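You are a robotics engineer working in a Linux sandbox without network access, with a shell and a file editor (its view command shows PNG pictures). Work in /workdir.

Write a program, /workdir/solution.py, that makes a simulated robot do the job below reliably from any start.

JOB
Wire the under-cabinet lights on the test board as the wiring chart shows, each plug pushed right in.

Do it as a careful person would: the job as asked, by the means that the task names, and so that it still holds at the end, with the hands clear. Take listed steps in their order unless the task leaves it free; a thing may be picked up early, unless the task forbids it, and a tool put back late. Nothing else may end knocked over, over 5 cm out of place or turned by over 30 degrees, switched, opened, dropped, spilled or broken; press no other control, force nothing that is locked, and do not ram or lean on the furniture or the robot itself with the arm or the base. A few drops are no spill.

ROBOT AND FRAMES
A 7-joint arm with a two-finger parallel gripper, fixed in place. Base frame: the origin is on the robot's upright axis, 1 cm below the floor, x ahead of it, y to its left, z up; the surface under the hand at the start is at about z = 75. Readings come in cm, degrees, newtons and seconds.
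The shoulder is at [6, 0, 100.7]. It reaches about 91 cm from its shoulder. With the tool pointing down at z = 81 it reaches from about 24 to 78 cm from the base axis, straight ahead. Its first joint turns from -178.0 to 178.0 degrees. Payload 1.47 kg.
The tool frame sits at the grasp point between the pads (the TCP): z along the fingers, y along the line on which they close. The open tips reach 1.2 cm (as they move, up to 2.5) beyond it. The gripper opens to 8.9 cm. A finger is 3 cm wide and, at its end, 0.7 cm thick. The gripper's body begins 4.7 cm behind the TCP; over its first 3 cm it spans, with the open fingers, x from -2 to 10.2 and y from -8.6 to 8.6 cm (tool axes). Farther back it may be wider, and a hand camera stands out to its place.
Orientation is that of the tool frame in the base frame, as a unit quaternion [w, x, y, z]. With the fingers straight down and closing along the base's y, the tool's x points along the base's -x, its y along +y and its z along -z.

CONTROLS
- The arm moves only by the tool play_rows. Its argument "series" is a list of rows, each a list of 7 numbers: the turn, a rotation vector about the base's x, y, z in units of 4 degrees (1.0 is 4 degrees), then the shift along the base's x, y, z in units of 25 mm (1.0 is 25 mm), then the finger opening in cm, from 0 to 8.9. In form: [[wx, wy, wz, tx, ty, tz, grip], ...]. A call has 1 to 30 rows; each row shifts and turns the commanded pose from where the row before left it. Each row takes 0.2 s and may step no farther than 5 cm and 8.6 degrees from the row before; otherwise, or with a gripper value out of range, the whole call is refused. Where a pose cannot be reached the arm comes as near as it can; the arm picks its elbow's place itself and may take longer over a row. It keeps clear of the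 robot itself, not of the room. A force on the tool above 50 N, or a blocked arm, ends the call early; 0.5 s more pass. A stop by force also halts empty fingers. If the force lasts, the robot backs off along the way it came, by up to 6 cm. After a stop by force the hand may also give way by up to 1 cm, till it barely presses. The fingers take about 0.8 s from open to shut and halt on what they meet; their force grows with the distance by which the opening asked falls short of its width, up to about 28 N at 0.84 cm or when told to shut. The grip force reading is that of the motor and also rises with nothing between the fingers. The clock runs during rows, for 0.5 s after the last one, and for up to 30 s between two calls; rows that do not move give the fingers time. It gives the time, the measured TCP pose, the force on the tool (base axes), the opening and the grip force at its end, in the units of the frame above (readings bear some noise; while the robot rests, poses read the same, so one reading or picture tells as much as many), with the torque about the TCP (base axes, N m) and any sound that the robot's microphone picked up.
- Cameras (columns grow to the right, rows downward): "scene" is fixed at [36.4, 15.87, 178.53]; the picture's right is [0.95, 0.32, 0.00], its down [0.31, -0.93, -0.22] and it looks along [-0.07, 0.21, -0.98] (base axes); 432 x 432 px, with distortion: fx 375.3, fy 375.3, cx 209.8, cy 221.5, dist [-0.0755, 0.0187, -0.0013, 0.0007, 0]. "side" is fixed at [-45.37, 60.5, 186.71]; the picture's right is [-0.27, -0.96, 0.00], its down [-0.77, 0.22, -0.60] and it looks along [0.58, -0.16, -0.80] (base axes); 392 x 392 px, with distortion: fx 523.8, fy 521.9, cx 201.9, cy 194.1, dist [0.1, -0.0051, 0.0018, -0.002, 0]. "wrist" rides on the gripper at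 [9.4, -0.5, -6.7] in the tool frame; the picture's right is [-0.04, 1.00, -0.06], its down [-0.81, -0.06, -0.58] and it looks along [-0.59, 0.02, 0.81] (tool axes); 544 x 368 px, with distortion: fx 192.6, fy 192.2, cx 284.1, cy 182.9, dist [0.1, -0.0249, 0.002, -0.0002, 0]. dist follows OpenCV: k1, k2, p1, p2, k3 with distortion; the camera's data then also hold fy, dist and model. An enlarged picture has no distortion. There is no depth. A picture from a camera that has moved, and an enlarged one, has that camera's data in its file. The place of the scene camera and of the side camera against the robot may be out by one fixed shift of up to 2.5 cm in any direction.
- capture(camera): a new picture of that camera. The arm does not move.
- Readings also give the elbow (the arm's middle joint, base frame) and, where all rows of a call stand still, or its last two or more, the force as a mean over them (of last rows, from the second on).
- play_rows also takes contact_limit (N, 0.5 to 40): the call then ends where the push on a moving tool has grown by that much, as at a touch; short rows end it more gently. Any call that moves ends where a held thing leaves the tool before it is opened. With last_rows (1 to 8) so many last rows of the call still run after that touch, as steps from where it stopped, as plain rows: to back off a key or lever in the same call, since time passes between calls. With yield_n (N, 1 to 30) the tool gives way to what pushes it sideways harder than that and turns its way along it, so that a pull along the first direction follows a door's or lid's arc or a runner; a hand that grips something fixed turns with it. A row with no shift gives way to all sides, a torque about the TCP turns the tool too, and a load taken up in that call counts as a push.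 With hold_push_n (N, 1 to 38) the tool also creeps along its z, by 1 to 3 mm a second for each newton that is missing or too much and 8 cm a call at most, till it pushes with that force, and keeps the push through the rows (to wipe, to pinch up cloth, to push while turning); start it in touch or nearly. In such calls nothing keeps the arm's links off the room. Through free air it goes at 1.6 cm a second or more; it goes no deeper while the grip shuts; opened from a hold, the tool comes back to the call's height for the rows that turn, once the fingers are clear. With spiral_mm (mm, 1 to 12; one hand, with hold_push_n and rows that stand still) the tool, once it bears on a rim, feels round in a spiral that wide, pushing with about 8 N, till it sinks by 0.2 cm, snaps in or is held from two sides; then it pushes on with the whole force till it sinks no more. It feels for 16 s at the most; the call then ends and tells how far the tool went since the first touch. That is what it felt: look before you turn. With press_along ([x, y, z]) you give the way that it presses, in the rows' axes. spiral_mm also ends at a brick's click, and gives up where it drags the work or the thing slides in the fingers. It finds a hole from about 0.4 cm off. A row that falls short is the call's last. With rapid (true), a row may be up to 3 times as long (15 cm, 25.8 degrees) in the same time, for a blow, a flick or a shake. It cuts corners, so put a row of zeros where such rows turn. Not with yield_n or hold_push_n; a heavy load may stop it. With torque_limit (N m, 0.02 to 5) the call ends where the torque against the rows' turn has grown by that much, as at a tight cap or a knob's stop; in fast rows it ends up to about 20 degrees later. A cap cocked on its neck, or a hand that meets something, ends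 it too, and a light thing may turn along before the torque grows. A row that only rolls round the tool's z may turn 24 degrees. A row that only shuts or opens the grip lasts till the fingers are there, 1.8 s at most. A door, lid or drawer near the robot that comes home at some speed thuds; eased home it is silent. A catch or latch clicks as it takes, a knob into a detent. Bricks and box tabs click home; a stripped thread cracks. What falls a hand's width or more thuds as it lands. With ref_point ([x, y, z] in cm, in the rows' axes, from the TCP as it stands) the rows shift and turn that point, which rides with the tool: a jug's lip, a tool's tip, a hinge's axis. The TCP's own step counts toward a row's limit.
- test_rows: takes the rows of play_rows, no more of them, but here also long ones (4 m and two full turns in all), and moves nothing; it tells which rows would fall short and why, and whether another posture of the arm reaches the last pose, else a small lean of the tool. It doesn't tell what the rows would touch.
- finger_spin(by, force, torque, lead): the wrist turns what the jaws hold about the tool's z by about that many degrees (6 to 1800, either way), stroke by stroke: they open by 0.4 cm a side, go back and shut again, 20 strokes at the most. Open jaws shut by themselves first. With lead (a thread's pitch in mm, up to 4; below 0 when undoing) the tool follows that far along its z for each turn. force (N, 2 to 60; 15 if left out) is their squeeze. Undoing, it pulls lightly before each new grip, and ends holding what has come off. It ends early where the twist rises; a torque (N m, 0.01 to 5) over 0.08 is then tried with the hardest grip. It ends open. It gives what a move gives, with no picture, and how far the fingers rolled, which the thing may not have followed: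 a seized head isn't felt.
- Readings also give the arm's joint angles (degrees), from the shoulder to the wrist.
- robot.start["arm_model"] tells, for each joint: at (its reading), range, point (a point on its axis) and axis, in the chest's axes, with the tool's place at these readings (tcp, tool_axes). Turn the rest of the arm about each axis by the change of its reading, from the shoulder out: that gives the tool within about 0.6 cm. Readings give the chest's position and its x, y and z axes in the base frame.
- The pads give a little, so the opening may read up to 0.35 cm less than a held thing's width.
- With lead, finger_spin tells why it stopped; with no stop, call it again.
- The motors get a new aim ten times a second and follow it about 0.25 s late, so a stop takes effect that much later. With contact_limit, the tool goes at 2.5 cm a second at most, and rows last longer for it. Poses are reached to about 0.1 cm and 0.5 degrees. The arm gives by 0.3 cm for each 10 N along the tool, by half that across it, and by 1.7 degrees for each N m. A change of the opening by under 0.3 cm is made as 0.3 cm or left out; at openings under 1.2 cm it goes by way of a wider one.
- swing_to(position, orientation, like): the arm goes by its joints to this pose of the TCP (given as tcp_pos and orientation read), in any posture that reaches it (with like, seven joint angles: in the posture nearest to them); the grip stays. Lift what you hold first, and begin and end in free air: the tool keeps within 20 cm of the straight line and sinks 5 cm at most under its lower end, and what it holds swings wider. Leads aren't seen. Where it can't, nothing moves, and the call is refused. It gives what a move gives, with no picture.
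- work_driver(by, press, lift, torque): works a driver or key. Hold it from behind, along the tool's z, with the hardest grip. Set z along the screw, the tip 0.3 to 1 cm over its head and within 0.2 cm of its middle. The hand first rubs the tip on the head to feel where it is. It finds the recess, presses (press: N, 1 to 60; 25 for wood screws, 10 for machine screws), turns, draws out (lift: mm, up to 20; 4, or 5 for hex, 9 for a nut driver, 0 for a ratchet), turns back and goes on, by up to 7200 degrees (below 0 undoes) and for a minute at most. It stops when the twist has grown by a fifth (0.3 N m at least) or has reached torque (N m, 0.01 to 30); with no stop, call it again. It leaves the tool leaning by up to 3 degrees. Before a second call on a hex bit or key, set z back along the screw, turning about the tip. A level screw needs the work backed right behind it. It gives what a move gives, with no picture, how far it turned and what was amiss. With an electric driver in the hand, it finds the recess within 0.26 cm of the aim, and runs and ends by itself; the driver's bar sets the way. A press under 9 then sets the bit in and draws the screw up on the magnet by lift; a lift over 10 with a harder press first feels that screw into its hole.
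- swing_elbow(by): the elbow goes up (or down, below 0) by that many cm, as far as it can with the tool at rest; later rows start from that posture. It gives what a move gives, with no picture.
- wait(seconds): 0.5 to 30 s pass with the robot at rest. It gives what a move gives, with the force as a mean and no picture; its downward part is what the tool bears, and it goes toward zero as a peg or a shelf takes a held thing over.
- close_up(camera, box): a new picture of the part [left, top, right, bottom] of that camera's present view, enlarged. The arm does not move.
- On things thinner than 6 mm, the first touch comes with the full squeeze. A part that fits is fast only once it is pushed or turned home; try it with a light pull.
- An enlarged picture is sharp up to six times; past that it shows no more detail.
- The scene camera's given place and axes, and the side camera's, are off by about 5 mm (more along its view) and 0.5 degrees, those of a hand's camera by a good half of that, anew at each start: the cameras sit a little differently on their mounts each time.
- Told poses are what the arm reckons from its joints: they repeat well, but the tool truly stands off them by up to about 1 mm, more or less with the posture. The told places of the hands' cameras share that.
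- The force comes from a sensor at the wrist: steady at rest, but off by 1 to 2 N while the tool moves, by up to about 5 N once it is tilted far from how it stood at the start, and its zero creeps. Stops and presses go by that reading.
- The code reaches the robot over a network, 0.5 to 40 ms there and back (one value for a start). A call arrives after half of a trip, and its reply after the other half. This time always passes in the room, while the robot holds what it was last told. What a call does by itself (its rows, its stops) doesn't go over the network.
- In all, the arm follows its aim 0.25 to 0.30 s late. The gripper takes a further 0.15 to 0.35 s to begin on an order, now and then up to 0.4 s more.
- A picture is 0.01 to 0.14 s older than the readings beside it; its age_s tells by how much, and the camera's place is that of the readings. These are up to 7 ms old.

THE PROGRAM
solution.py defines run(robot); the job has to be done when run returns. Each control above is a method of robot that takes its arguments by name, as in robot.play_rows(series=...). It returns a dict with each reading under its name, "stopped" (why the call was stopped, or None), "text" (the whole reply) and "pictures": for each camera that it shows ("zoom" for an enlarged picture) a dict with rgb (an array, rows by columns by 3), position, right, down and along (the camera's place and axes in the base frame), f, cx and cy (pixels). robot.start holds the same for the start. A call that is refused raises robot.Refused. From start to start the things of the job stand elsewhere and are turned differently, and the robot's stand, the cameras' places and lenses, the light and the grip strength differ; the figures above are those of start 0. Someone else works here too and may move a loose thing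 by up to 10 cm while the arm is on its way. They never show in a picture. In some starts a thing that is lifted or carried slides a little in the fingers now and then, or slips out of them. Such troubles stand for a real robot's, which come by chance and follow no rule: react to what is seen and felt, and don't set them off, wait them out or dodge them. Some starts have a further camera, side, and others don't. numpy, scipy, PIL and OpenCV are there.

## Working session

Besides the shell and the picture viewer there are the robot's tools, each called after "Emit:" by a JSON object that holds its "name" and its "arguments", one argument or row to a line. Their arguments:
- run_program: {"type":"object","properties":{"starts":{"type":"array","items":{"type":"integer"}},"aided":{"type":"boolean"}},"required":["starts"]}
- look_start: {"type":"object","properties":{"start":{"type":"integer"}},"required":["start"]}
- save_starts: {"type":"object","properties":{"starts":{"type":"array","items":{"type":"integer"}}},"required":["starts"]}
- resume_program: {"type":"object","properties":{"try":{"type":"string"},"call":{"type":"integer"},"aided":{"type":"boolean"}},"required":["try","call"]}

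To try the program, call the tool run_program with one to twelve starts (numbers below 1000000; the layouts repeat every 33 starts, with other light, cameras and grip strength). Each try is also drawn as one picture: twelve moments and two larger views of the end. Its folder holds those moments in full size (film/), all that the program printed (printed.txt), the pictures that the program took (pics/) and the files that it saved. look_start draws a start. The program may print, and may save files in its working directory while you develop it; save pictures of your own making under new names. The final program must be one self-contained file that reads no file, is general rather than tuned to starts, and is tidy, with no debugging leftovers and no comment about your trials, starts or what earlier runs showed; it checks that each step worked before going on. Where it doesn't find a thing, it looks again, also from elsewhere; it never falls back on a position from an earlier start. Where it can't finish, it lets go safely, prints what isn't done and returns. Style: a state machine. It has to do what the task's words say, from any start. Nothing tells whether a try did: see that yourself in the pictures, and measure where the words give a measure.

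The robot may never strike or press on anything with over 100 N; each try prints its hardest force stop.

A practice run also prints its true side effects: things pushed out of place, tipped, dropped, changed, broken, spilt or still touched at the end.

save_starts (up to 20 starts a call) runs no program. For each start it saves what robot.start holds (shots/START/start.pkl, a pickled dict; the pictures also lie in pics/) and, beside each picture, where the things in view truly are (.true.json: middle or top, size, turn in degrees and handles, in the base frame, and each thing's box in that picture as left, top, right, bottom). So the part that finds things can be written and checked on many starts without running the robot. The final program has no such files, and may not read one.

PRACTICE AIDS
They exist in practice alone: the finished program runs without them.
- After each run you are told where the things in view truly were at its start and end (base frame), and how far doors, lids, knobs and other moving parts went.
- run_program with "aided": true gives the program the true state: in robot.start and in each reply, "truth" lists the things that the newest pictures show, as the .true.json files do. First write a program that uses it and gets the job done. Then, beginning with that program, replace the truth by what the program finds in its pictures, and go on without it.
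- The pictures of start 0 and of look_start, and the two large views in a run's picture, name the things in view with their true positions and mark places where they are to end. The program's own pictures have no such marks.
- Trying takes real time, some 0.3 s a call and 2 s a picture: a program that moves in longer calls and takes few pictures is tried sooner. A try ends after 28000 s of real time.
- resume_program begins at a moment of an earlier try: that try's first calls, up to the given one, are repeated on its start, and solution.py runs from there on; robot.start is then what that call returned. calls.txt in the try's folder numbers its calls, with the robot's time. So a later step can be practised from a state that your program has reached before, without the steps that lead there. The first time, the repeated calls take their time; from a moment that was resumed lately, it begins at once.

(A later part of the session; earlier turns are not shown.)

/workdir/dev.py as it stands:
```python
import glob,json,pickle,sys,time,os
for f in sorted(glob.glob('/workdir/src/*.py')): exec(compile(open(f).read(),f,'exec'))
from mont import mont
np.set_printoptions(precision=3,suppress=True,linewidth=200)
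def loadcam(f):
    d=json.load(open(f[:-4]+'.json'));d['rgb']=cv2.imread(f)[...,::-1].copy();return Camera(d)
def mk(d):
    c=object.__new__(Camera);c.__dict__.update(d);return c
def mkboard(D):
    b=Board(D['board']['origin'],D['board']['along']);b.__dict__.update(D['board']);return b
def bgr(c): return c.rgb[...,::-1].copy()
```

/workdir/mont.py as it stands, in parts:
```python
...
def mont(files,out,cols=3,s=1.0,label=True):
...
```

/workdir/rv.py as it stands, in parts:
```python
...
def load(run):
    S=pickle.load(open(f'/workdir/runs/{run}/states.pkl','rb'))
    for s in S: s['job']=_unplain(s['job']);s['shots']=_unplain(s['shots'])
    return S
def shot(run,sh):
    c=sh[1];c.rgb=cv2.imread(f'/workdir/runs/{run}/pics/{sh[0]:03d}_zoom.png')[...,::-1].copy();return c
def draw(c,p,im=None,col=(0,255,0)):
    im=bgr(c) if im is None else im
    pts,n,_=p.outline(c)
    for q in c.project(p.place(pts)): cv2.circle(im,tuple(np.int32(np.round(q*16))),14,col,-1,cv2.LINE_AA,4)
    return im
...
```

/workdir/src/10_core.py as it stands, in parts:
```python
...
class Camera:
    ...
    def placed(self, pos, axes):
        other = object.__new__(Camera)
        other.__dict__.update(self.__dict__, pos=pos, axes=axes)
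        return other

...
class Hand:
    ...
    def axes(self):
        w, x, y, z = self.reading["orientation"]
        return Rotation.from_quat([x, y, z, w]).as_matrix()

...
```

```bash
cd /workdir && cat src/70_job.py; cat harness.py build.sh rv.py
```

```text
# ---------------------------------------------------------------------------------------------- the job

# Where the sockets are looked at from: the side, the hand's lean, and the sockets in each picture.
SOCKET_TOUR = [
    (1, 28, [[4, 5], [6, 7], [8]]), (1, 0, [[4, 5], [6, 7], [8]]), (1, 20, [[0], [1, 2]]), (1, 15, [[3]]),
    (1, 15, [[9]]), (1, 20, [[10], [11]]), (-1, 20, [[10], [11]]), (-1, 15, [[9]]),
    (-1, 0, [[4, 5], [6, 7], [8]]), (-1, 28, [[4, 5], [6, 7], [8]]), (-1, 15, [[3]]), (-1, 20, [[1, 2]]), (-1, 20, [[0]]),
]
# Where the leads are looked at from: along the board, toward it, and above the table.
SURVEY_PLACES = [(10, -16, 55), (22, -18, 52), (-2, -18, 52), (12, -26, 50)]
CARRY_HEIGHT = 4.8
TIP_CLEARANCE = 0.12
FINGER_SETBACK = 0.25
MAX_PUSH = 36.0
MAX_ROUNDS = 60


class State(enum.Enum):
    FIND_BOARD = "find_board"
    READ_CHART = "read_chart"
    FIND_SOCKETS = "find_sockets"
    FEEL_TABLE = "feel_table"
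    SURVEY = "survey"
    CHOOSE = "choose"
    PULL_FREE = "pull_free"
    INSPECT = "inspect"
    PICK_UP = "pick_up"
    CARRY = "carry"
    INSERT = "insert"
    PRESS_HOME = "press_home"
    UNPLUG = "unplug"
    LAY_DOWN = "lay_down"
    FINISH = "finish"


class Job:
    """The state machine: each state is a method that returns the next state."""

    def __init__(self, robot):
        self.robot, self.hand = robot, Hand(robot)
        self.board = self.links = self.table_z = self.view = None
        self.scale, self.neutral = None, None
        self.seated, self.loose_fit, self.presses = [], set(), {}
        self.plugs, self.pairings = {}, {}
        self.leads, self.lead_plugs = [], []
        self.setbacks = []
        self.rounds = self.doubts = 0
        self.move = self.plug = self.socket = self.held = None
        self.problem = None

    def run(self):
        state = State.FIND_BOARD
        while state is not None:
            state = getattr(self, state.value)()

    def give_up(self, problem):
        self.problem = problem
        return State.FINISH

    # -- helpers

    def look_from(self, eye, axes):
        return self.hand.travel(*self.hand.viewpoint(eye, axes), rest=1)

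    def close_up(self, targets, room):
        return corrected(self.hand.close_up(targets, room), self.board.mount)

    def colour_of(self, socket):
        return "black" if socket in sum(FEED_LINKS, ()) else "white"

    def partner_of(self, socket):
        return next(a + b - socket for a, b in self.links[self.colour_of(socket)] if socket in (a, b))

    def plug_in(self, socket):
        return Plug(self.colour_of(socket), self.board.sockets[socket], bearing(self.board.inward), scale=self.scale)

    def rise(self, height=7.0):
        """Lifts the fingertips straight up to at least this height above the table."""
        hand = self.hand
        lack = self.table_z + height + tip_drop(hand.axes) - hand.pos[2]
        if lack > 0.1:
            hand.move(hand.pos + UP * lack, hand.axes, step=2.0)

    def setbacks_at(self, place, kind):
        return sum(k == kind and np.linalg.norm(p - place[:2]) < 1.0 for p, k in self.setbacks)

    def note_setback(self, place, kind):
        self.setbacks.append((place[:2], kind))
        return State.SURVEY

    def hold_pose(self, plug, pitch, roll=0.0):
        """The tool's pose on a plug's body, with the fingers short of its front and of its underside."""
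        axes = tool_axes(plug.heading, pitch)
        corner = axes @ [FINGER_HALF_WIDTH, 0, TIP_REACH]
        offset = -plug.heading * (corner @ plug.heading + FINGER_SETBACK)
        lowest = max(plug.at(-0.8 * BODY)[2] - BODY_HALF * plug.scale, self.table_z) + TIP_CLEARANCE
        offset[2] = lowest + tip_drop(axes) - plug.pos[2]
        return plug.pos + turn(plug.heading, roll) @ offset, turn(plug.heading, roll) @ axes

    def lean_for(self, plug, rolls=(0,)):
        """The least pitch and roll with which the hand reaches a plug, or None."""
        leans = sorted(itertools.product(range(0, 31, 2), rolls), key=lambda lean: lean[0] + 0.3 * abs(lean[1]))
        for lean in leans:
            pos, axes = self.hold_pose(plug, *lean)
            if self.hand.reaches(pos + plug.heading * 0.8, axes):
                return lean
        return None

    def socket_lean(self, socket):
        return self.lean_for(self.plug_in(socket), range(-20, 21, 5)) or (32, 0)

    def lower_onto(self, pos, axes, opening):
        """Lowers the open fingers to a pose, feeling their way; tells how far above it they came to rest."""
        hand = self.hand
        hand.grip = opening
        above = np.append(pos[:2], max(pos[2] + 2, self.table_z + CARRY_HEIGHT + tip_drop(axes)))
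        if not hand.travel(above + UP * 2, axes) or not hand.move(above, axes, rest=1):
            return np.inf
        if hand.move(pos + UP * 1.5, axes, step=0.5, contact_limit=4):
            hand.move(pos + UP * 1.3, axes, rest=1)
            if hand.move(pos, axes, step=0.15, contact_limit=3):
                return 0.0
        hand.play(hand.still(1))
        short = hand.pos[2] - pos[2]
        hand.move(pos + UP * (short + 0.08), axes, rest=1)
        return short

    def let_go(self):
        """Takes the strain off the fingers, opens them a little and lifts them clear."""
        hand = self.hand
        hand.move(hand.pos, hand.aim_axes, step=0.5, rest=1)
        hand.set_grip(max(hand.gap + 0.6, 1.3))
        self.held = None
        self.rise()

    def top_view(self, place):
        hand, board = self.hand, self.board
        u, v, height = SURVEY_PLACES[place % len(SURVEY_PLACES)]
        self.rise()
        self.look_from(board.point(u, v, self.table_z + height), tool_axes(board.inward, 16))
        hand.raise_elbow()
        points = [board.point(a, b, self.table_z) for a in np.linspace(-36, 54, 40) for b in np.linspace(-40, 2, 20)]
        tiles = hand.tiles(points, 18 * height / hand.lens.focal[0])
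        return TopView([corrected(tile, board.mount) for tile in tiles], board, self.table_z)

    # -- states: getting to know the place

    def find_board(self):
        hand = self.hand
        hand.grip = 2.2
        found = find_board(Camera(self.robot.start["pictures"]["scene"]))
        for swing in (-50, 100):
            if found is None:
                hand.move(SHOULDER + turn(UP, swing) @ (hand.pos - SHOULDER), turn(UP, swing) @ hand.axes)
                found = find_board(Camera(self.robot.capture(camera="scene")["pictures"]["scene"]))
        if found is None:
            return self.give_up("the test board was not found")
        board = Board(*found)
        for u, height in ((12, 42), (8, 48), (16, 48)):
            self.look_from(board.point(u, -8, board.origin[2] + height), tool_axes(board.inward, 25))
            hand.raise_elbow()
            found = find_board(hand.close_up(board.sockets[[0, 11]] + board.inward * 4, 10))
            if found is not None:
                board = Board(*found)
                break
        self.board, self.table_z = board, board.origin[2] - SOCKET_HEIGHT
        return State.FIND_SOCKETS

    def find_sockets(self):
        hand, board = self.hand, self.board

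        def visit(side, lean, groups, aside=6.5, back=11.5, height=13.5):
            eye = board.point(SOCKET_SPACING[sum(groups, [])].mean() - side * aside, -back, board.origin[2] + height)
            self.look_from(eye, turn(board.along, lean) @ tool_axes(turn(UP, side * 95) @ board.inward))
            board.add_views([hand.close_up(board.sockets[g], 1.0 if board.sightings else 2.3) for g in groups])

        for stop in SOCKET_TOUR:
            visit(*stop)
        for place in ((3, 10, 13), (8, 13, 13), (5, 9, 15)):
            for side in (-1, 1):
                for socket in board.unsure():
                    visit(side, 20, [[socket]], *place)
        if len({sighting[3] for sighting in board.sightings}) < len(board.sockets):
            return self.give_up("not all sockets were found")
        self.table_z = board.sockets[:, 2].mean() - SOCKET_HEIGHT
        return State.READ_CHART

    def read_chart(self):
        board, labels = self.board, dict.fromkeys(LIGHTS)
        for u, height in ((20, 38), (28, 30), (8, 30), (38, 25), (0, 25)):
            unread = [socket for socket, label in labels.items() if label is None]
            if unread:
                self.look_from(board.point(u, -5, self.table_z + height), tool_axes(board.inward, 25))
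                labels.update({s: read_label(self.close_up(label_place(board, s), 3), board, s) for s in unread})
        if any(label is None for label in labels.values()):
            return self.give_up("the letters on the lights could not be read")
        for u, v, height, lean in ((5, -10, 40, 20), (12, -8, 34, 25), (-5, -12, 43, 15), (15, -12, 42, 20)):
            self.look_from(board.point(u, v, self.table_z + height), turn(board.along, lean) @ tool_axes(-board.along))
            camera = self.close_up([chart_place(board, a, b) for a in (8, 34) for b in (3, 22)], 1)
            lights = read_chart(camera, board, list(labels.values()))
            if lights:
                self.links = {"black": FEED_LINKS, "white": list(zip(OUTLETS, lights))}
                return State.FEEL_TABLE
        return self.give_up("the wiring chart could not be read")

    def feel_table(self):
        hand, board = self.hand, self.board
        view = self.top_view(0)
        self.neutral = view.neutral
        self.scale = np.median([plug.scale for _, plug in find_plugs(view, "white", 1.03, [])] or [1.0])
        room = cv2.distanceTransform(np.uint8(view.table & (sum(view.masks.values()) < 0.5)), cv2.DIST_L2, 5) * CELL
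        spots = np.array([board.point(u, v, self.table_z) for u in range(-10, 36) for v in range(-20, -5)])
        axes = tool_axes(board.inward)
        spots = spots[[hand.reaches(spot + UP * TIP_REACH, axes) for spot in spots]]
        merit = np.minimum(sample(room, view.project(spots)[None])[0], 3.5) - 0.02 * np.linalg.norm(spots - board.sockets[5], axis=1)
        goal = spots[merit.argmax()] + UP * (TIP_REACH - 0.6)
        short = self.lower_onto(goal, axes, 1.7)
        if 0 < short < 1.2:
            self.table_z = goal[2] + short - TIP_REACH + 0.04
        return State.SURVEY

    # -- states: deciding

    def survey(self):
        self.rounds += 1
        view = self.view = self.top_view(self.doubts)
        for socket in list(self.seated):
            home, mask = self.plug_in(socket), view.masks[self.colour_of(socket)]
            if sample(mask, view.project(home.place(patch(np.linspace(-2.3, -1.2, 6), (-0.35, 0, 0.35))))[None]).mean() < 0.6:
                self.seated.remove(socket)
                self.loose_fit.discard(socket)
        for colour in COLOURS:
            sockets = [socket for socket in self.seated if self.colour_of(socket) == colour]
            seated = [self.plug_in(socket) for socket in sockets]
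            loose = [plug for _, plug in find_plugs(view, colour, self.scale, seated)][:2 * len(self.links[colour]) - len(seated)]
            self.plugs[colour] = list(zip(seated + loose, sockets + [None] * len(loose)))
            self.pairings[colour] = trace(view, colour, seated + loose, CABLE_LENGTH)
        return State.CHOOSE

    def miswired(self, colour, cables):
        """The sockets whose plugs are at odds with the chart if the cables run this way."""
        pairs = [(self.plugs[colour][a][1], self.plugs[colour][b][1]) for pair in cables for a, b in (pair, pair[::-1])]
        return [here for here, there in pairs if here is not None and there != self.partner_of(here)
                and (there is not None or self.partner_of(here) in self.seated)]

    def choose(self):
        self.leads, self.lead_plugs, beliefs = [], [], {}
        for colour in COLOURS:
            pairings = [(cost + 5 * bool(self.miswired(colour, cables)), cables) for cost, cables in self.pairings[colour]]
            least, cables = min(pairings, key=lambda pairing: pairing[0])
            beliefs[colour] = [(np.exp((least - cost) / 2), c) for cost, c in pairings]
            for pair, cable in cables.items():
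                plugs, sockets = zip(*(self.plugs[colour][i] for i in pair))
                line = np.vstack([plugs[0].at(BARREL), cable, plugs[1].at(BARREL)])[:, :2]
                self.leads.append(Lead(colour, points_at(line, np.linspace(0, run_along(line)[-1], NODES)), sockets))
                self.lead_plugs.append(pair)
        if self.rounds > MAX_ROUNDS:
            return self.give_up("the leads could not all be sorted out")
        wrong = [s for colour in COLOURS for s in self.miswired(colour, max(beliefs[colour], key=lambda b: b[0])[1])]
        if wrong:
            self.socket = max(wrong, key=self.seated.index)
            return self.look_again(2) or State.UNPLUG
        if self.loose_fit:
            self.socket = min(self.loose_fit)
            return State.PRESS_HOME
        if len(self.seated) == len(self.board.sockets):
            return State.FINISH

        def risk(index, end, socket):
            colour, number = self.leads[index].colour, self.lead_plugs[index][end]
            wanted = self.partner_of(socket) if self.partner_of(socket) in self.seated else None
            right = [weight for weight, cables in beliefs[colour] for a, b in cables
                     if number in (a, b) and self.plugs[colour][a + b - number][1] == wanted]
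            return 1 - sum(right) / sum(weight for weight, _ in beliefs[colour])

        def first_cost(index, end, socket):
            front = self.leads[index].pose(end)[0]
            return 25 * risk(index, end, socket) + 2 * self.setbacks_at(front, "pick") + 3 * self.setbacks_at(front, "pull")

        known = {socket for lead in self.leads for socket in lead.sockets}
        open_links = {colour: [link for link in links if all(s in known or s not in self.seated for s in link)]
                      for colour, links in self.links.items()}
        moves = plan_moves(self.leads, self.board, open_links, first_cost)
        if not moves:
            return self.look_again(4) or self.give_up("not all leads were found")
        if (risk(*moves[0]) > 0.1 or len(self.leads) < 6) and self.look_again(1):
            return State.SURVEY
        self.doubts = 0
        index, end, self.socket = moves[0]
        self.move = index, end
        self.plug = self.plugs[self.leads[index].colour][self.lead_plugs[index][end]][0]
        trouble = hindrance(self.leads, index, end) + BLOCKED * (self.setbacks_at(self.plug.pos, "pick") - self.setbacks_at(self.plug.pos, "pull"))
        return State.PULL_FREE if trouble >= BLOCKED or self.lean_for(self.plug) is None else State.INSPECT

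    def look_again(self, times):
        if self.doubts < times:
            self.doubts += 1
            return State.SURVEY
        return None

    # -- states: handling a lead

    def pull_free(self):
        """Draws a plug that cannot be taken where it lies into the open, by its own cable."""
< truncated lines 305-353 >
...t * height, plug.yaw, 0, roll, self.scale))
                for roll in (-0.5, 0, 0.5) for height in (0, 0.5, 1.1)]
        fitted, share = max(fits, key=lambda fit: fit[1])
        self.share = share
        if share < 0.35:
            return self.note_setback(plug.pos, "pick")
        self.plug = fitted
        return State.PICK_UP

    def pick_up(self):
        hand, plug = self.hand, self.plug
        pitch = max(self.socket_lean(self.socket)[0] + np.degrees(plug.tilt), (self.lean_for(plug) or [30])[0])
        width = 2 * BODY_HALF * self.scale
        pos, axes = self.hold_pose(plug, pitch)
        if self.lower_onto(pos, axes, width * (1 + 0.35 * abs(np.sin(2 * plug.roll))) + 0.55) > 0.35 - 0.01 * pitch:
            return self.note_setback(plug.pos, "pick")
        hand.set_grip(0)
        if not -0.2 < hand.gap - width < 0.15:
            self.let_go()
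            return self.note_setback(plug.pos, "pick")
        frame = hand.axes * [1, -1, -1]
        self.held = Plug(plug.colour, (plug.pos - hand.pos) @ frame * [1, 0, 1], 0.0,
                         np.arcsin(plug.axes[:, 0] @ frame[:, 2]), scale=self.scale)
        return State.CARRY

    def holding_pose(self, front, heading, roll=0.0):
        """The tool's pose that puts the held plug level, with its body's front at this point."""
        axes = turn(heading, roll) @ tool_axes(heading, -np.degrees(self.held.tilt))
        return front - axes * [1, -1, -1] @ (self.held.pos * [1, 0, 1]), axes

    def still_holding(self):
        return self.hand.gap > 2 * BODY_HALF * self.scale - 0.25

    def carry(self):
        hand, board = self.hand, self.board
        front = np.append((board.sockets[self.socket] - board.inward * 2.0)[:2], self.table_z + CARRY_HEIGHT)
        pos, axes = self.holding_pose(front, board.inward, self.socket_lean(self.socket)[1])
        arrived = (hand.move(np.append(hand.pos[:2], pos[2]), step=0.5, contact_limit=5)
                   and hand.travel(pos, axes, step=0.5, contact_limit=6))
        if not self.still_holding():
            self.let_go()
            return State.SURVEY
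        return State.INSERT if arrived else State.LAY_DOWN

    def look_at_held(self):
        """Measures how the plug sits in the fingers."""
        hand = self.hand
        hand.play(hand.still(1))
        frame = hand.axes * [1, -1, -1]
        camera = self.close_up(hand.pos + frame @ self.held.at(-1.0), 2.4)
        camera = camera.placed((camera.pos - hand.pos) @ frame, camera.axes @ frame)
        mask = np.minimum(sum(close_masks(camera, self.neutral).values()), 1)
        return fit_plug(self.held, [0.2, 0.1, 0.1, 0.01, 0.05, 0.01, 0.005], [(camera, [mask, mask])], [0.3, 0.2, 0.12, 0.08])

    def push(self, seat):
        """Pushes the held plug toward the tool's pose `seat`; tells whether it snapped in and how far it stayed short."""
        hand, inward = self.hand, self.board.inward
        zero, snapped = hand.force, False
        for _ in range(14):
            load = hand.force - zero
            sideways = load - (load @ inward) * inward
            moved = hand.move(hand.aim_pos + inward * 0.3 + sideways * 0.015, rest=1)
            snapped |= "snap" in hand.reading["text"]
            push, short = (zero - hand.force) @ inward, (seat - hand.pos) @ inward
            on_rim = push > 9 and short > BARREL * self.scale - 0.25
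            if not moved or on_rim or push > (16 if snapped else MAX_PUSH) or short < -0.6:
                break
        return snapped, short

    def insert(self):
        hand, board, socket = self.hand, self.board, self.socket
        self.seen = self.look_at_held()
        seat, axes = self.holding_pose(board.sockets[socket], board.inward, self.socket_lean(socket)[1])
        for up, aside in ((0, 0), (0.25, 0), (-0.25, 0), (0, 0.25), (0, -0.25), (0.5, 0), (-0.5, 0)):
            ready = seat + UP * up + board.along * aside - board.inward * (BARREL * self.scale + 0.3)
            if not hand.move(ready - board.inward * 0.2, axes, step=0.5, contact_limit=6):
                return State.LAY_DOWN
            hand.move(ready, axes, rest=2)
            snapped, short = self.push(seat)
            if snapped or short < BARREL * self.scale - 0.3:
                self.seated.append(socket)
                if not snapped:
                    self.loose_fit.add(socket)
                self.let_go()
                return State.SURVEY
            hand.move(ready - board.inward * 0.2, axes, step=0.5, rest=1)
        return State.LAY_DOWN

    def grip_seated(self, setback):
        plug = self.plug_in(self.socket)
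        seat, axes = self.hold_pose(plug, *self.socket_lean(self.socket))
        seat = seat - UP * 0.5
        if self.lower_onto(seat - plug.heading * setback, axes, 2.0) > 0.5:
            return None
        self.hand.set_grip(0)
        frame = self.hand.axes * [1, -1, -1]
        self.held = Plug(plug.colour, (plug.pos - self.hand.pos) @ frame, 0.0, np.arcsin(plug.heading @ frame[:, 2]), scale=self.scale)
        return seat

    def press_home(self):
        seat = self.grip_seated(0.7)
        self.presses[self.socket] = self.presses.get(self.socket, 0) + 1
        if seat is not None and self.push(seat - self.board.inward * 0.7)[0] or self.presses[self.socket] >= 2:
            self.loose_fit.discard(self.socket)
        self.let_go()
        return State.SURVEY

    def unplug(self):
        hand = self.hand
        self.doubts = 0
        if self.grip_seated(0.0) is None:
            return State.SURVEY
        hand.move(hand.pos - self.board.inward * 3, step=0.3)
        if not self.still_holding():
            self.let_go()
            return State.SURVEY
        self.seated.remove(self.socket)
        self.loose_fit.discard(self.socket)
        return State.LAY_DOWN

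    def lay_down(self):
        """Puts the held plug on a free spot of the table nearby."""
        hand, board = self.hand, self.board
        here = board.flat(hand.pos)
        spots = [board.point(here[0] + du, v, self.table_z + BODY_HALF + 0.3) for du in range(-8, 9, 2) for v in range(-20, -5, 2)]
        spot = min(spots, key=lambda s: max(lead.hindrance(s[:2], board.inward[:2]) for lead in self.leads)
                   + 0.1 * np.linalg.norm(s - hand.pos) + 2 * max(0, 4 - self.room_at(s)))
        pos, axes = self.holding_pose(spot, board.inward)
        pos[2] = max(pos[2], self.table_z + TIP_CLEARANCE + tip_drop(axes))
        self.rise(CARRY_HEIGHT - BODY_HALF)
        hand.travel(np.append(pos[:2], hand.pos[2]), axes, step=0.5, contact_limit=6)
        hand.move(np.append(hand.pos[:2], pos[2]), step=0.4, contact_limit=4)
        self.let_go()
        return State.SURVEY

    def finish(self):
        if self.held is not None:
            self.let_go()
        if self.table_z is not None:
            self.rise(15)
        if self.problem:
            print(f"Not done: {self.problem}; {len(set(self.seated) - self.loose_fit)} of 12 plugs are in.")
        else:
            print("All six leads are plugged in as the chart shows.")


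def run(robot):
    Job(robot).run()

# ======== development harness (not part of the solution)
import pickle as _pk, time as _tm, os as _os, traceback as _tb
_LOG=open('log.txt','w'); np.set_printoptions(precision=2,suppress=True,linewidth=220)
def _log(*a): print(*a,file=_LOG,flush=True)
_SKIP=('time','tcp_pos','orientation','wrist_force','wrist_torque','finger_gap','finger_force','joint angles','elbow','chest position','chest axes',"joints allow a turn about the tool's z of")
class _Proxy:
    def __init__(s,robot): s.r=robot;s.start=robot.start;s.Refused=robot.Refused;s.n=0;s.job=None;s.truth=[]
    def __getattr__(s,name):
        def call(**k):
            r=getattr(s.r,name)(**k);s.n+=1;j=s.job
            if name=='close_up':
                if r.get('truth'): s.truth.append(r['truth'])
            elif j is not None and j.links is not None and 'tcp_pos' in r:
                b=j.board;F=np.array([b.along,b.inward,UP]);p=np.array(r['tcp_pos'])
                ex=[l[:110] for l in r['text'].split('\n') if l.split(':')[0] not in _SKIP and 'mean force' not in l]
                _log('   ',s.n,r['time'],np.append(b.flat(p),p[2]-j.table_z),'F',np.round(F@r['wrist_force'],1),'g',r['finger_gap'],r['finger_force'],*ex,*([np.round(r['joint angles'])] if 'reach' in r['text'] else []))
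            return r
        return call
def _plain(x):
    if isinstance(x,(Plug,Lead,Board,Camera)): return ('__obj__',type(x).__name__,{k:_plain(v) for k,v in x.__dict__.items() if k not in ('sightings','rgb','masks','light','table','shown','tape')})
    if isinstance(x,dict): return {k:_plain(v) for k,v in x.items()}
    if isinstance(x,(list,tuple)): return type(x)(_plain(v) for v in x)
    return x
def _unplain(x):
    if isinstance(x,tuple) and len(x)==3 and isinstance(x[0],str) and x[0]=='__obj__':
        o=object.__new__(globals()[x[1]]);o.__dict__.update(_unplain(x[2]));return o
    if isinstance(x,dict): return {k:_unplain(v) for k,v in x.items()}
    if isinstance(x,(list,tuple)): return type(x)(_unplain(v) for v in x)
    return x
def run(robot):
    px=_Proxy(robot);state=State.FIND_BOARD
    if RESUME:
        px.start=_pk.load(open(f'/workdir/runs/{RESUME[0]}/start.pkl','rb'));px.n=RESUME[1]
    _pk.dump(px.start,open('start.pkl','wb'))
    job=px.job=Job(px)
    if RESUME:
        S=_pk.load(open(f'/workdir/runs/{RESUME[0]}/states.pkl','rb'));S=[s for s in S if s['n']==RESUME[1]][0]
        job.__dict__.update(_unplain(S['job']));state=State[S['state']];h=job.hand;h.reading=robot.start;h.aim_pos,h.aim_axes,h.grip=S['hand']
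    states=[];seq=[];shots=[]
    cu=job.close_up
    def close_up(*a):
        c=cu(*a);shots.append((px.n,_plain(c),job.hand.pos,job.hand.axes,px.truth[-1] if px.truth else None));return c
    job.close_up=close_up
    try:
        while state is not None:
            states.append(dict(n=px.n,state=state.name,job=_plain({k:(set(v) if isinstance(v,set) else v) for k,v in job.__dict__.items() if k not in ('robot','hand','close_up')}),hand=(job.hand.aim_pos,job.hand.aim_axes,job.hand.grip),truth=px.truth,shots=shots))
            px.truth=[];shots=[];t0=_tm.process_time();was=state
            _log(px.n,state.name,'socket',job.socket,'t',job.hand.reading['time'])
            state=job.step(state) if hasattr(job,'step') else getattr(job,state.value)()
            seq.append({'SURVEY':' s','CHOOSE':'','PULL_FREE':'F','INSPECT':'i','PICK_UP':'p','CARRY':'c','INSERT':f'{job.socket}','PRESS_HOME':'H','UNPLUG':'U','LAY_DOWN':'L'}.get(was.name,'' if was.name[:4] in ('FIND','READ','FEEL','FINI') else was.name))
            b=job.board
            if was.name=='FIND_SOCKETS': _log('  =',b.unsure(),np.bincount([s[3] for s in b.sightings]),b.misses.max(),b.flat(SHOULDER),job.table_z)
            if was.name=='FEEL_TABLE': _log('  =',job.table_z,job.scale,job.links,[job.socket_lean(s) for s in range(12)])
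            if was.name=='SURVEY':
                cv2.imwrite(f'top{px.n:04d}.jpg',job.view.rgb[...,::-1],[cv2.IMWRITE_JPEG_QUALITY,95,cv2.IMWRITE_JPEG_SAMPLING_FACTOR,cv2.IMWRITE_JPEG_SAMPLING_FACTOR_444])
                _log('  =',job.seated,[(len(job.plugs[c]),len(job.pairings[c][0][1]),np.round([p[0] for p in job.pairings[c][:3]],1)) for c in COLOURS],'cpu',round(_tm.process_time()-t0,1))
            if was.name=='CHOOSE' and state.name in ('INSPECT','PULL_FREE'): _log('  =',job.move,b.flat(job.plug.pos),'hind',round(hindrance(job.leads,*job.move),1),'cpu',round(_tm.process_time()-t0,1))
            if was.name=='INSPECT': _log('  =',b.flat(job.plug.pos),round(job.plug.pos[2]-job.table_z,2),np.degrees([wrapped(job.plug.yaw-bearing(b.inward)),job.plug.tilt,job.plug.roll]),'share',round(getattr(job,'share',0),2))
            if was.name=='PICK_UP' and job.held: _log('  =',job.held.pos,np.degrees(job.held.tilt))
            if was.name=='INSERT' and hasattr(job,'seen'): _log('  =',job.seen[0].pos,np.degrees(job.seen[0].tilt),job.seen[1])
            if job.rounds>STOP_ROUNDS: break
    except Exception: print(_tb.format_exc()[-700:])
    states.append(dict(n=px.n,state='END',job=_plain({k:v for k,v in job.__dict__.items() if k not in ('robot','hand','close_up')}),truth=px.truth,shots=shots))
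    _pk.dump(states,open('states.pkl','wb'));print(''.join(seq))
#!/bin/bash
# build.sh [rounds] [try call]  -> development build ; build.sh final
cd /workdir
if [ "$1" = final ]; then cat src/*.py > solution.py; else
R=None; [ -n "$2" ] && R="('$2',$3)"
( cat src/*.py harness.py; echo "RESUME=$R"; echo "STOP_ROUNDS=${1:-30}" ) > solution.py; fi
python3 -m py_compile solution.py && wc -l solution.py
from dev import *
import dev
exec(open('/workdir/harness.py').read().split('def _plain')[1].split('def run(')[0].join(['def _plain','']))
COLS=[(0,0,255),(0,170,0),(255,0,0),(255,0,255),(0,160,255),(200,200,0)]
def load(run):
    S=pickle.load(open(f'/workdir/runs/{run}/states.pkl','rb'))
    for s in S: s['job']=_unplain(s['job']);s['shots']=_unplain(s['shots'])
    return S
def shot(run,sh):
    c=sh[1];c.rgb=cv2.imread(f'/workdir/runs/{run}/pics/{sh[0]:03d}_zoom.png')[...,::-1].copy();return c
def draw(c,p,im=None,col=(0,255,0)):
    im=bgr(c) if im is None else im
    pts,n,_=p.outline(c)
    for q in c.project(p.place(pts)): cv2.circle(im,tuple(np.int32(np.round(q*16))),14,col,-1,cv2.LINE_AA,4)
    return im
def topview(run,s):
    j=s['job'];T=j['view'];T.rgb=cv2.imread(f"/workdir/runs/{run}/top{s['n']:04d}.jpg")[...,::-1].copy();return T
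def redo(run,s):
    T=topview(run,s);board=s['job']['board']
    u, v = np.meshgrid(AREA[0, 0] + np.arange(T.size[0]) * CELL, AREA[1, 1] - np.arange(T.size[1]) * CELL)
    faces = np.interp(np.arange(T.size[0]), *T.project(board.sockets).T)
    T.shown = (np.arange(T.size[1])[:, None] > faces + 0.5 / CELL) | (u < SOCKET_SPACING[0] - 12)
    T.sort_pixels(u,v,cv2.dilate(T.rgb.max(2),disc(3))>1);return T
def annotated(run,s,nxt=None,lines=True):
    T=topview(run,s);im=bgr(T);j=s['job']
    for c in COLOURS:
        if lines:
            for k,l in enumerate(j['pairings'][c][0][1].values()): cv2.polylines(im,[np.int32(T.project(l))],False,COLS[k],2)
        for p,so in j['plugs'][c]:
            if so is None: cv2.arrowedLine(im,*map(tuple,np.int32(T.project([p.at(-2.5),p.at(0)]))),(255,128,0),2)
    if nxt and nxt['state'] in ('INSPECT','PULL_FREE'): cv2.circle(im,tuple(np.int32(T.project(nxt['job']['plug'].middle))),50,(0,0,255),2)
    cv2.putText(im,f"{s['n']} {nxt['state'] if nxt else ''} {nxt['job']['socket'] if nxt else ''}",(150,760),0,1.6,(0,0,255),4)
    return im[:780]
if __name__=='__main__':
    run=sys.argv[1];S=load(run);I=[i for i,s in enumerate(S) if i and S[i-1]['state']=='SURVEY']
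    sel=[I[int(k)] for k in sys.argv[2].split(',')] if len(sys.argv)>2 else I
    n=len(sel);cols=1 if n==1 else 2 if n<=6 else 3 if n<=15 else 4
    mont([annotated(run,S[i],S[i+1] if i+1<len(S) else None) for i in sel],'v/a.png',cols,min(0.8,0.95/cols))
```

```bash
cd /workdir && sed -n 300,358p src/70_job.py; cat dev.py mont.py; ls runs | tail -20; ls runs/013* | head -40
```

```text
    # -- states: handling a lead

    def pull_free(self):
        """Draws a plug that cannot be taken where it lies into the open, by its own cable."""
        hand, board, (index, end) = self.hand, self.board, self.move
        lead, options = self.leads[index], []
        for node in range(5, 19):
            front, heading = lead.pose(end, node)
            held = Lead.nodes(end)[node:node + 4]
            spot, axes = np.append(lead.line[held].mean(0), self.table_z + TIP_REACH + 0.06), tool_axes(heading)
            if hand.reaches(spot, axes) and self.room_at(spot) > 0.5:
                options.append((hindrance(self.leads, index, end, node) + 0.12 * node + 3 * self.setbacks_at(spot, "cable"), held, spot, axes))
        plans = []
        for cost, held, spot, axes in sorted(options, key=lambda option: option[0])[:3]:
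            for distance, angle in itertools.product((3, 5, 7, 10), (-80, -50, -25, 0, 25, 50, 80)):
                shift = -distance * turn(UP, angle) @ axes[:, 0]
                moved = lead.dragged(held, lead.line[held] + shift[:2])
                front, heading = moved.pose(end)
                plug = Plug(lead.colour, np.append(front, self.table_z + BODY_HALF), bearing(heading))
                lean = self.lean_for(plug)
                trouble = hindrance(self.leads[:index] + [moved] + self.leads[index + 1:], index, end)
                trouble += (0.08 * lean[0] if lean else 6) + 2 * max(0, 3 - self.room_at(plug.middle))
                trouble += 0.1 * sum(self.room_at(point) < 0 for point in moved.line[8:-8])
                if hand.reaches(spot + shift, axes) and self.room_at(spot + shift) > 1:
                    plans.append((cost + trouble + 0.05 * distance + 0.008 * abs(angle), spot, axes, shift))
        if plans:
            _, spot, axes, shift = min(plans, key=lambda plan: plan[0])
            if self.lower_onto(spot, axes, 1.5) < 0.45:
                hand.set_grip(0)
                hand.move(hand.pos + UP * 0.4, axes)
                hand.move(hand.pos + shift, axes, step=0.5, contact_limit=5)
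                self.let_go()
            self.note_setback(spot, "cable")
        return self.note_setback(self.plug.pos, "pull")

    def room_at(self, point):
        """How far a point lies inside the free part of the table."""
        u, v = self.board.flat(np.append(point[:2], 0))
        left, right, near = self.view.edges
        return min(u - left, right - u, v - near, -1.5 - v)

    def inspect(self):
        """Measures the chosen plug from two sides."""
        plug, views = self.plug, []
        axes = tool_axes(plug.heading, 5)
        for side in (-8, 8):
            self.look_from(plug.middle + UP * 16 + plug.heading * 3 + axes[:, 1] * side, axes)
            camera = self.close_up(plug.middle, 3.5)
            views.append((camera, [close_masks(camera, self.neutral)[plug.colour]] * 2))
        guess = Plug(plug.colour, plug.pos, plug.yaw, scale=self.scale)
        lift = unit(self.view.pos - plug.pos)
        fits = [fit_plug(guess, [1, 1, 0.6, 0.5, 0.2, 1, 0.015], views, [0.4, 0.3, 0.2, 0.12, 0.08, 0.08],
                         Plug(plug.colour, plug.pos + lift * height, plug.yaw, 0, roll, self.scale))
                for roll in (-0.5, 0, 0.5) for height in (0, 0.5, 1.1)]
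        fitted, share = max(fits, key=lambda fit: fit[1])
        self.share = share
        if share < 0.35:
            return self.note_setback(plug.pos, "pick")
import glob,json,pickle,sys,time,os
for f in sorted(glob.glob('/workdir/src/*.py')): exec(compile(open(f).read(),f,'exec'))
from mont import mont
np.set_printoptions(precision=3,suppress=True,linewidth=200)
def loadcam(f):
    d=json.load(open(f[:-4]+'.json'));d['rgb']=cv2.imread(f)[...,::-1].copy();return Camera(d)
def mk(d):
    c=object.__new__(Camera);c.__dict__.update(d);return c
def mkboard(D):
    b=Board(D['board']['origin'],D['board']['along']);b.__dict__.update(D['board']);return b
def bgr(c): return c.rgb[...,::-1].copy()
import sys, cv2, numpy as np
def mont(files,out,cols=3,s=1.0,label=True):
    ims=[cv2.imread(f) if isinstance(f,str) else f for f in files]
    ims=[cv2.resize(i,None,fx=s,fy=s,interpolation=cv2.INTER_CUBIC if s>=1 else cv2.INTER_AREA) for i in ims]
    h=max(i.shape[0] for i in ims); w=max(i.shape[1] for i in ims)
    rows=(len(ims)+cols-1)//cols
    M=np.zeros((rows*h,cols*w,3),np.uint8)
    for k,i in enumerate(ims):
        if label and isinstance(files[k],str):
            cv2.putText(i,files[k][-34:],(3,12),cv2.FONT_HERSHEY_SIMPLEX,0.4,(0,255,255),1)
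        M[k//cols*h:k//cols*h+i.shape[0],k%cols*w:k%cols*w+i.shape[1]]=i
    cv2.imwrite(out,M)
if __name__=='__main__':
    mont(sys.argv[4:],sys.argv[1],int(sys.argv[2]),float(sys.argv[3]))
007_start0
008_start0
009_start10
009_start16
009_start17
009_start18
009_start19
009_start2
009_start24
009_start27
009_start33
009_start34
009_start38
009_start8
010_start2
011_start2
012_start2
013_start17
013_start18
013_start33
runs/013_start17:
calls.txt
film
film.png
log.txt
pics
printed.txt
solution.py
start.pkl
states.pkl
top0095.jpg
top0145.jpg
top0187.jpg
top0229.jpg
top0271.jpg
top0313.jpg
top0355.jpg
top0379.jpg
top0406.jpg
top0448.jpg
top0492.jpg
top0537.jpg
top0581.jpg
top0608.jpg
top0635.jpg
top0656.jpg
top0685.jpg
top0701.jpg
top0719.jpg
top0735.jpg
top0758.jpg

runs/013_start18:
calls.txt
film
film.png
log.txt
pics
printed.txt
solution.py
```

View /workdir/start0/pics/000_scene.png

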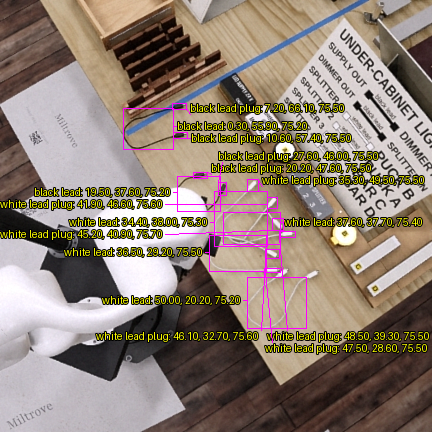

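```bash
cd /workdir && python3 rv.py 013_start17 0,4,8,12,13,14 && cp v/a.png v/a17.png && python3 rv.py 013_start33 0,3,6,9,11,13
```

```text
(no output)
```

View /workdir/v/a17.png

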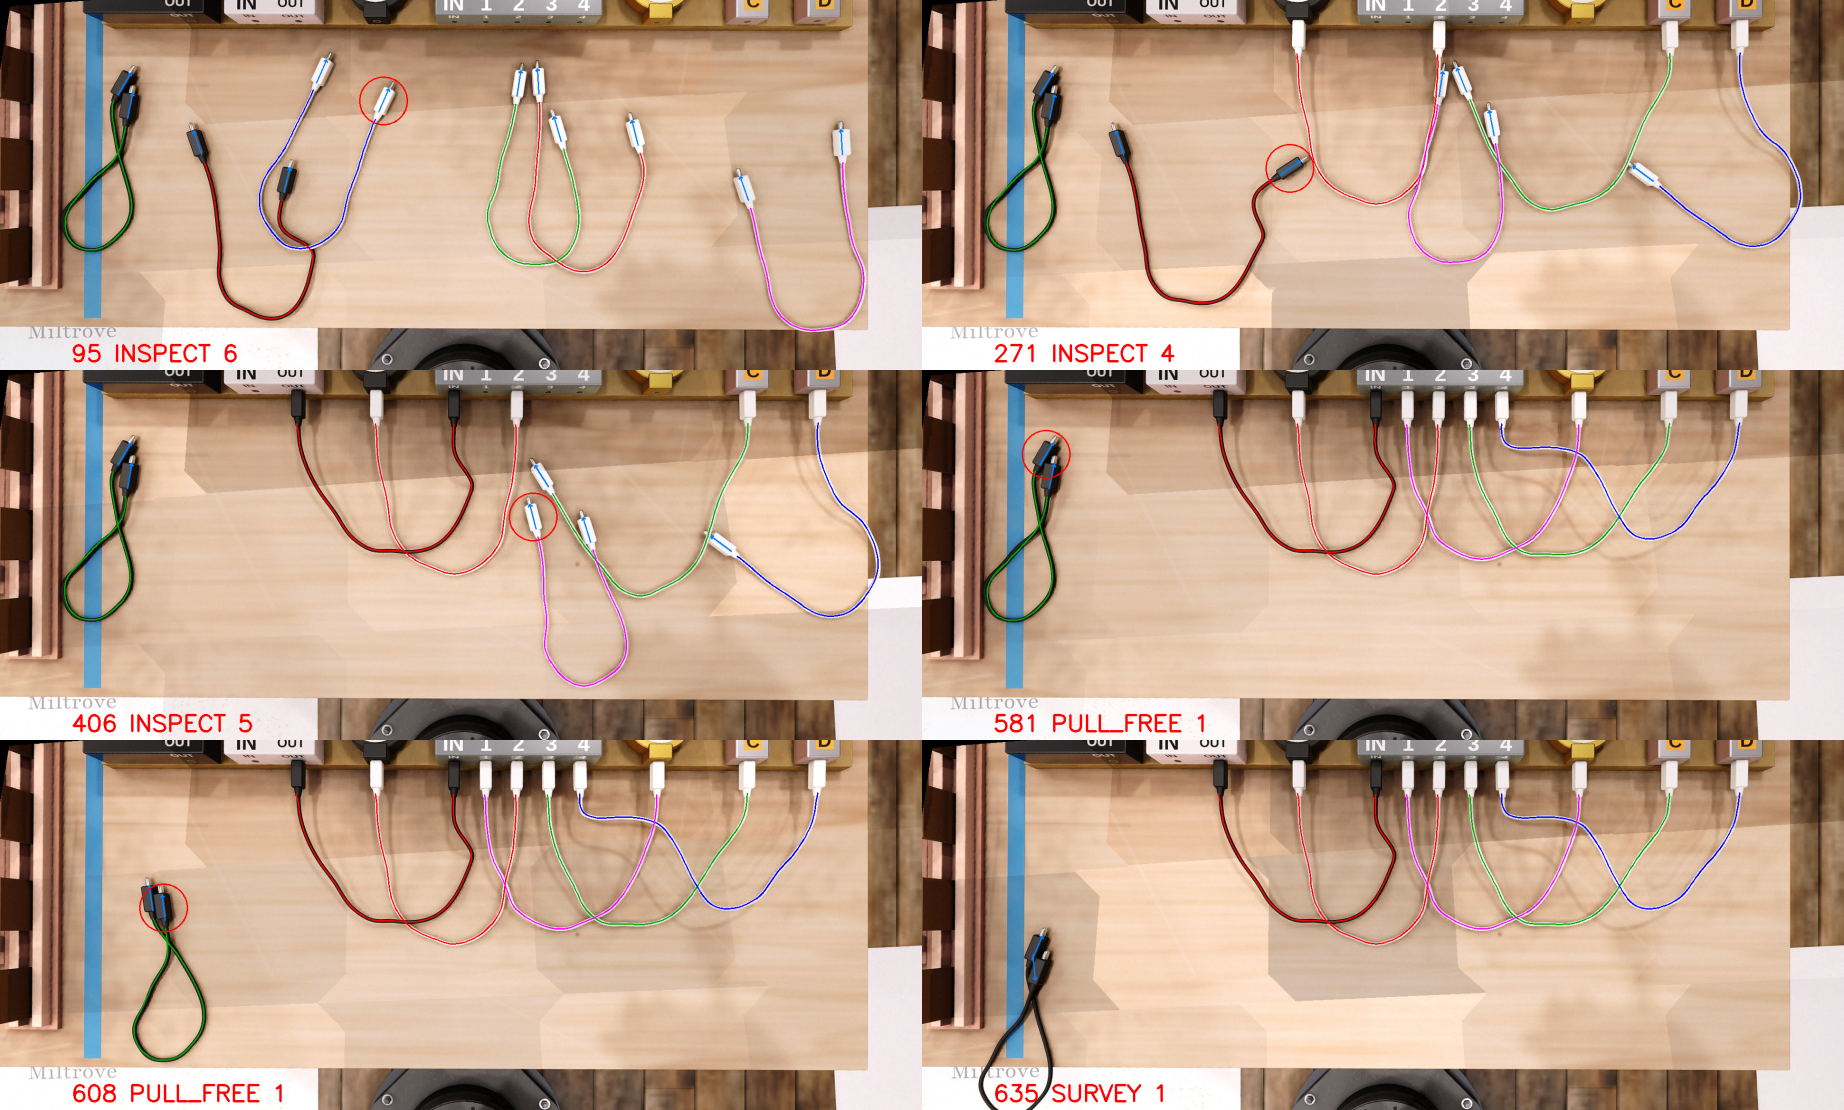

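View /workdir/v/a.png

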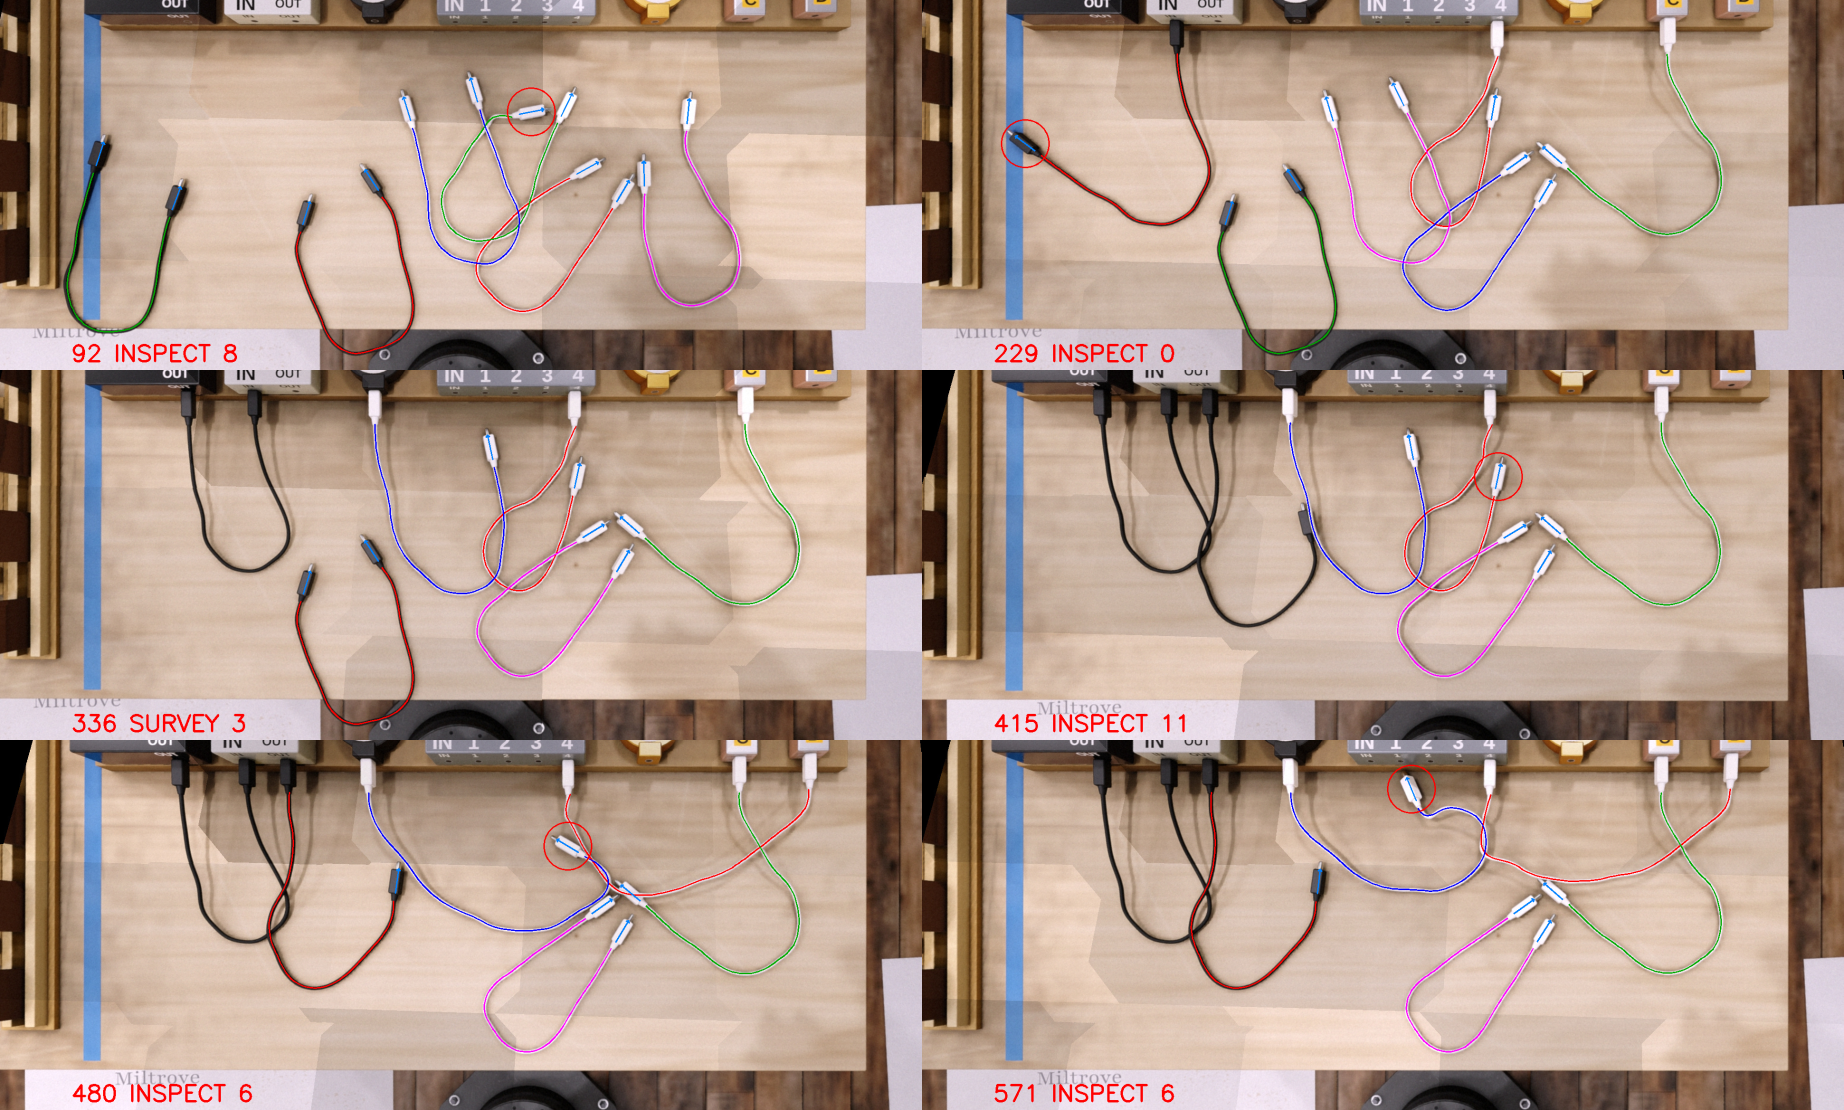

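```bash
cd /workdir && cat > t13.py <<'E'
from rv import *
ims=[]
for run in sys.argv[1:]:
    S=load(run)
    for i,s in enumerate(S[:-1]):
        if s['state']=='INSERT':
            n=S[i+1];h=s['job']['held'];seen,share=n['job']['seen']
            print(run,s['n'],s['job']['socket'],h.colour[0],h.pos,round(np.degrees(h.tilt),1),'seen-pred',seen.pos-h.pos,round(np.degrees(seen.tilt-h.tilt),1),round(share,2))
            sh=n['shots'][0];c=shot(run,sh);F=sh[3]*[1,-1,-1];c=c.placed((c.pos-sh[2])@F,c.axes@F)
            im=draw(c,seen,draw(c,h,col=(0,0,255)));cv2.putText(im,f"{run[4:]} {s['n']}",(5,20),0,0.6,(0,255,255),2);ims.append(im)
pickle.dump(ims,open('/tmp/ims.pkl','wb'))
E
python3 t13.py 013_start33 013_start17; python3 -c "
import pickle;from mont import mont
ims=pickle.load(open('/tmp/ims.pkl','rb'));print(ims[0].shape);mont([ims[i] for i in (0,2,6,7,8,12)],'v/a.png',3,0.8)"
```

```text
013_start33 104 8 w [ 1.733  0.    -2.326] -5.8 seen-pred [-0.144 -0.014 -0.   ] 0.6 0.26[ WARN:0@0.455] global loadsave.cpp:275 findDecoder imread_('/workdir/runs/013_start33/pics/106_zoom.png'): can't open/read file: check file path/integrity
Traceback (most recent call last):
  File "/workdir/t13.py", line 9, in <module>
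    sh=n['shots'][0];c=shot(run,sh);F=sh[3]*[1,-1,-1];c=c.placed((c.pos-sh[2])@F,c.axes@F)
                       ~~~~^^^^^^^^
  File "/workdir/rv.py", line 10, in shot
    c=sh[1];c.rgb=cv2.imread(f'/workdir/runs/{run}/pics/{sh[0]:03d}_zoom.png')[...,::-1].copy();return c
                  ~~~~~~~~~~~~~~~~~~~~~~~~~~~~~~~~~~~~~~~~~~~~~~~~~~~~~~~~~~~~^^^^^^^^^^
TypeError: 'NoneType' object is not subscriptable
Traceback (most recent call last):
  File "<string>", line 3, in <module>
    ims=pickle.load(open('/tmp/ims.pkl','rb'));print(ims[0].shape);mont([ims[i] for i in (0,2,6,7,8,12)],'v/a.png',3,0.8)
                    ~~~~^^^^^^^^^^^^^^^^^^^^^
FileNotFoundError: [Errno 2] No such file or directory: '/tmp/ims.pkl'
```

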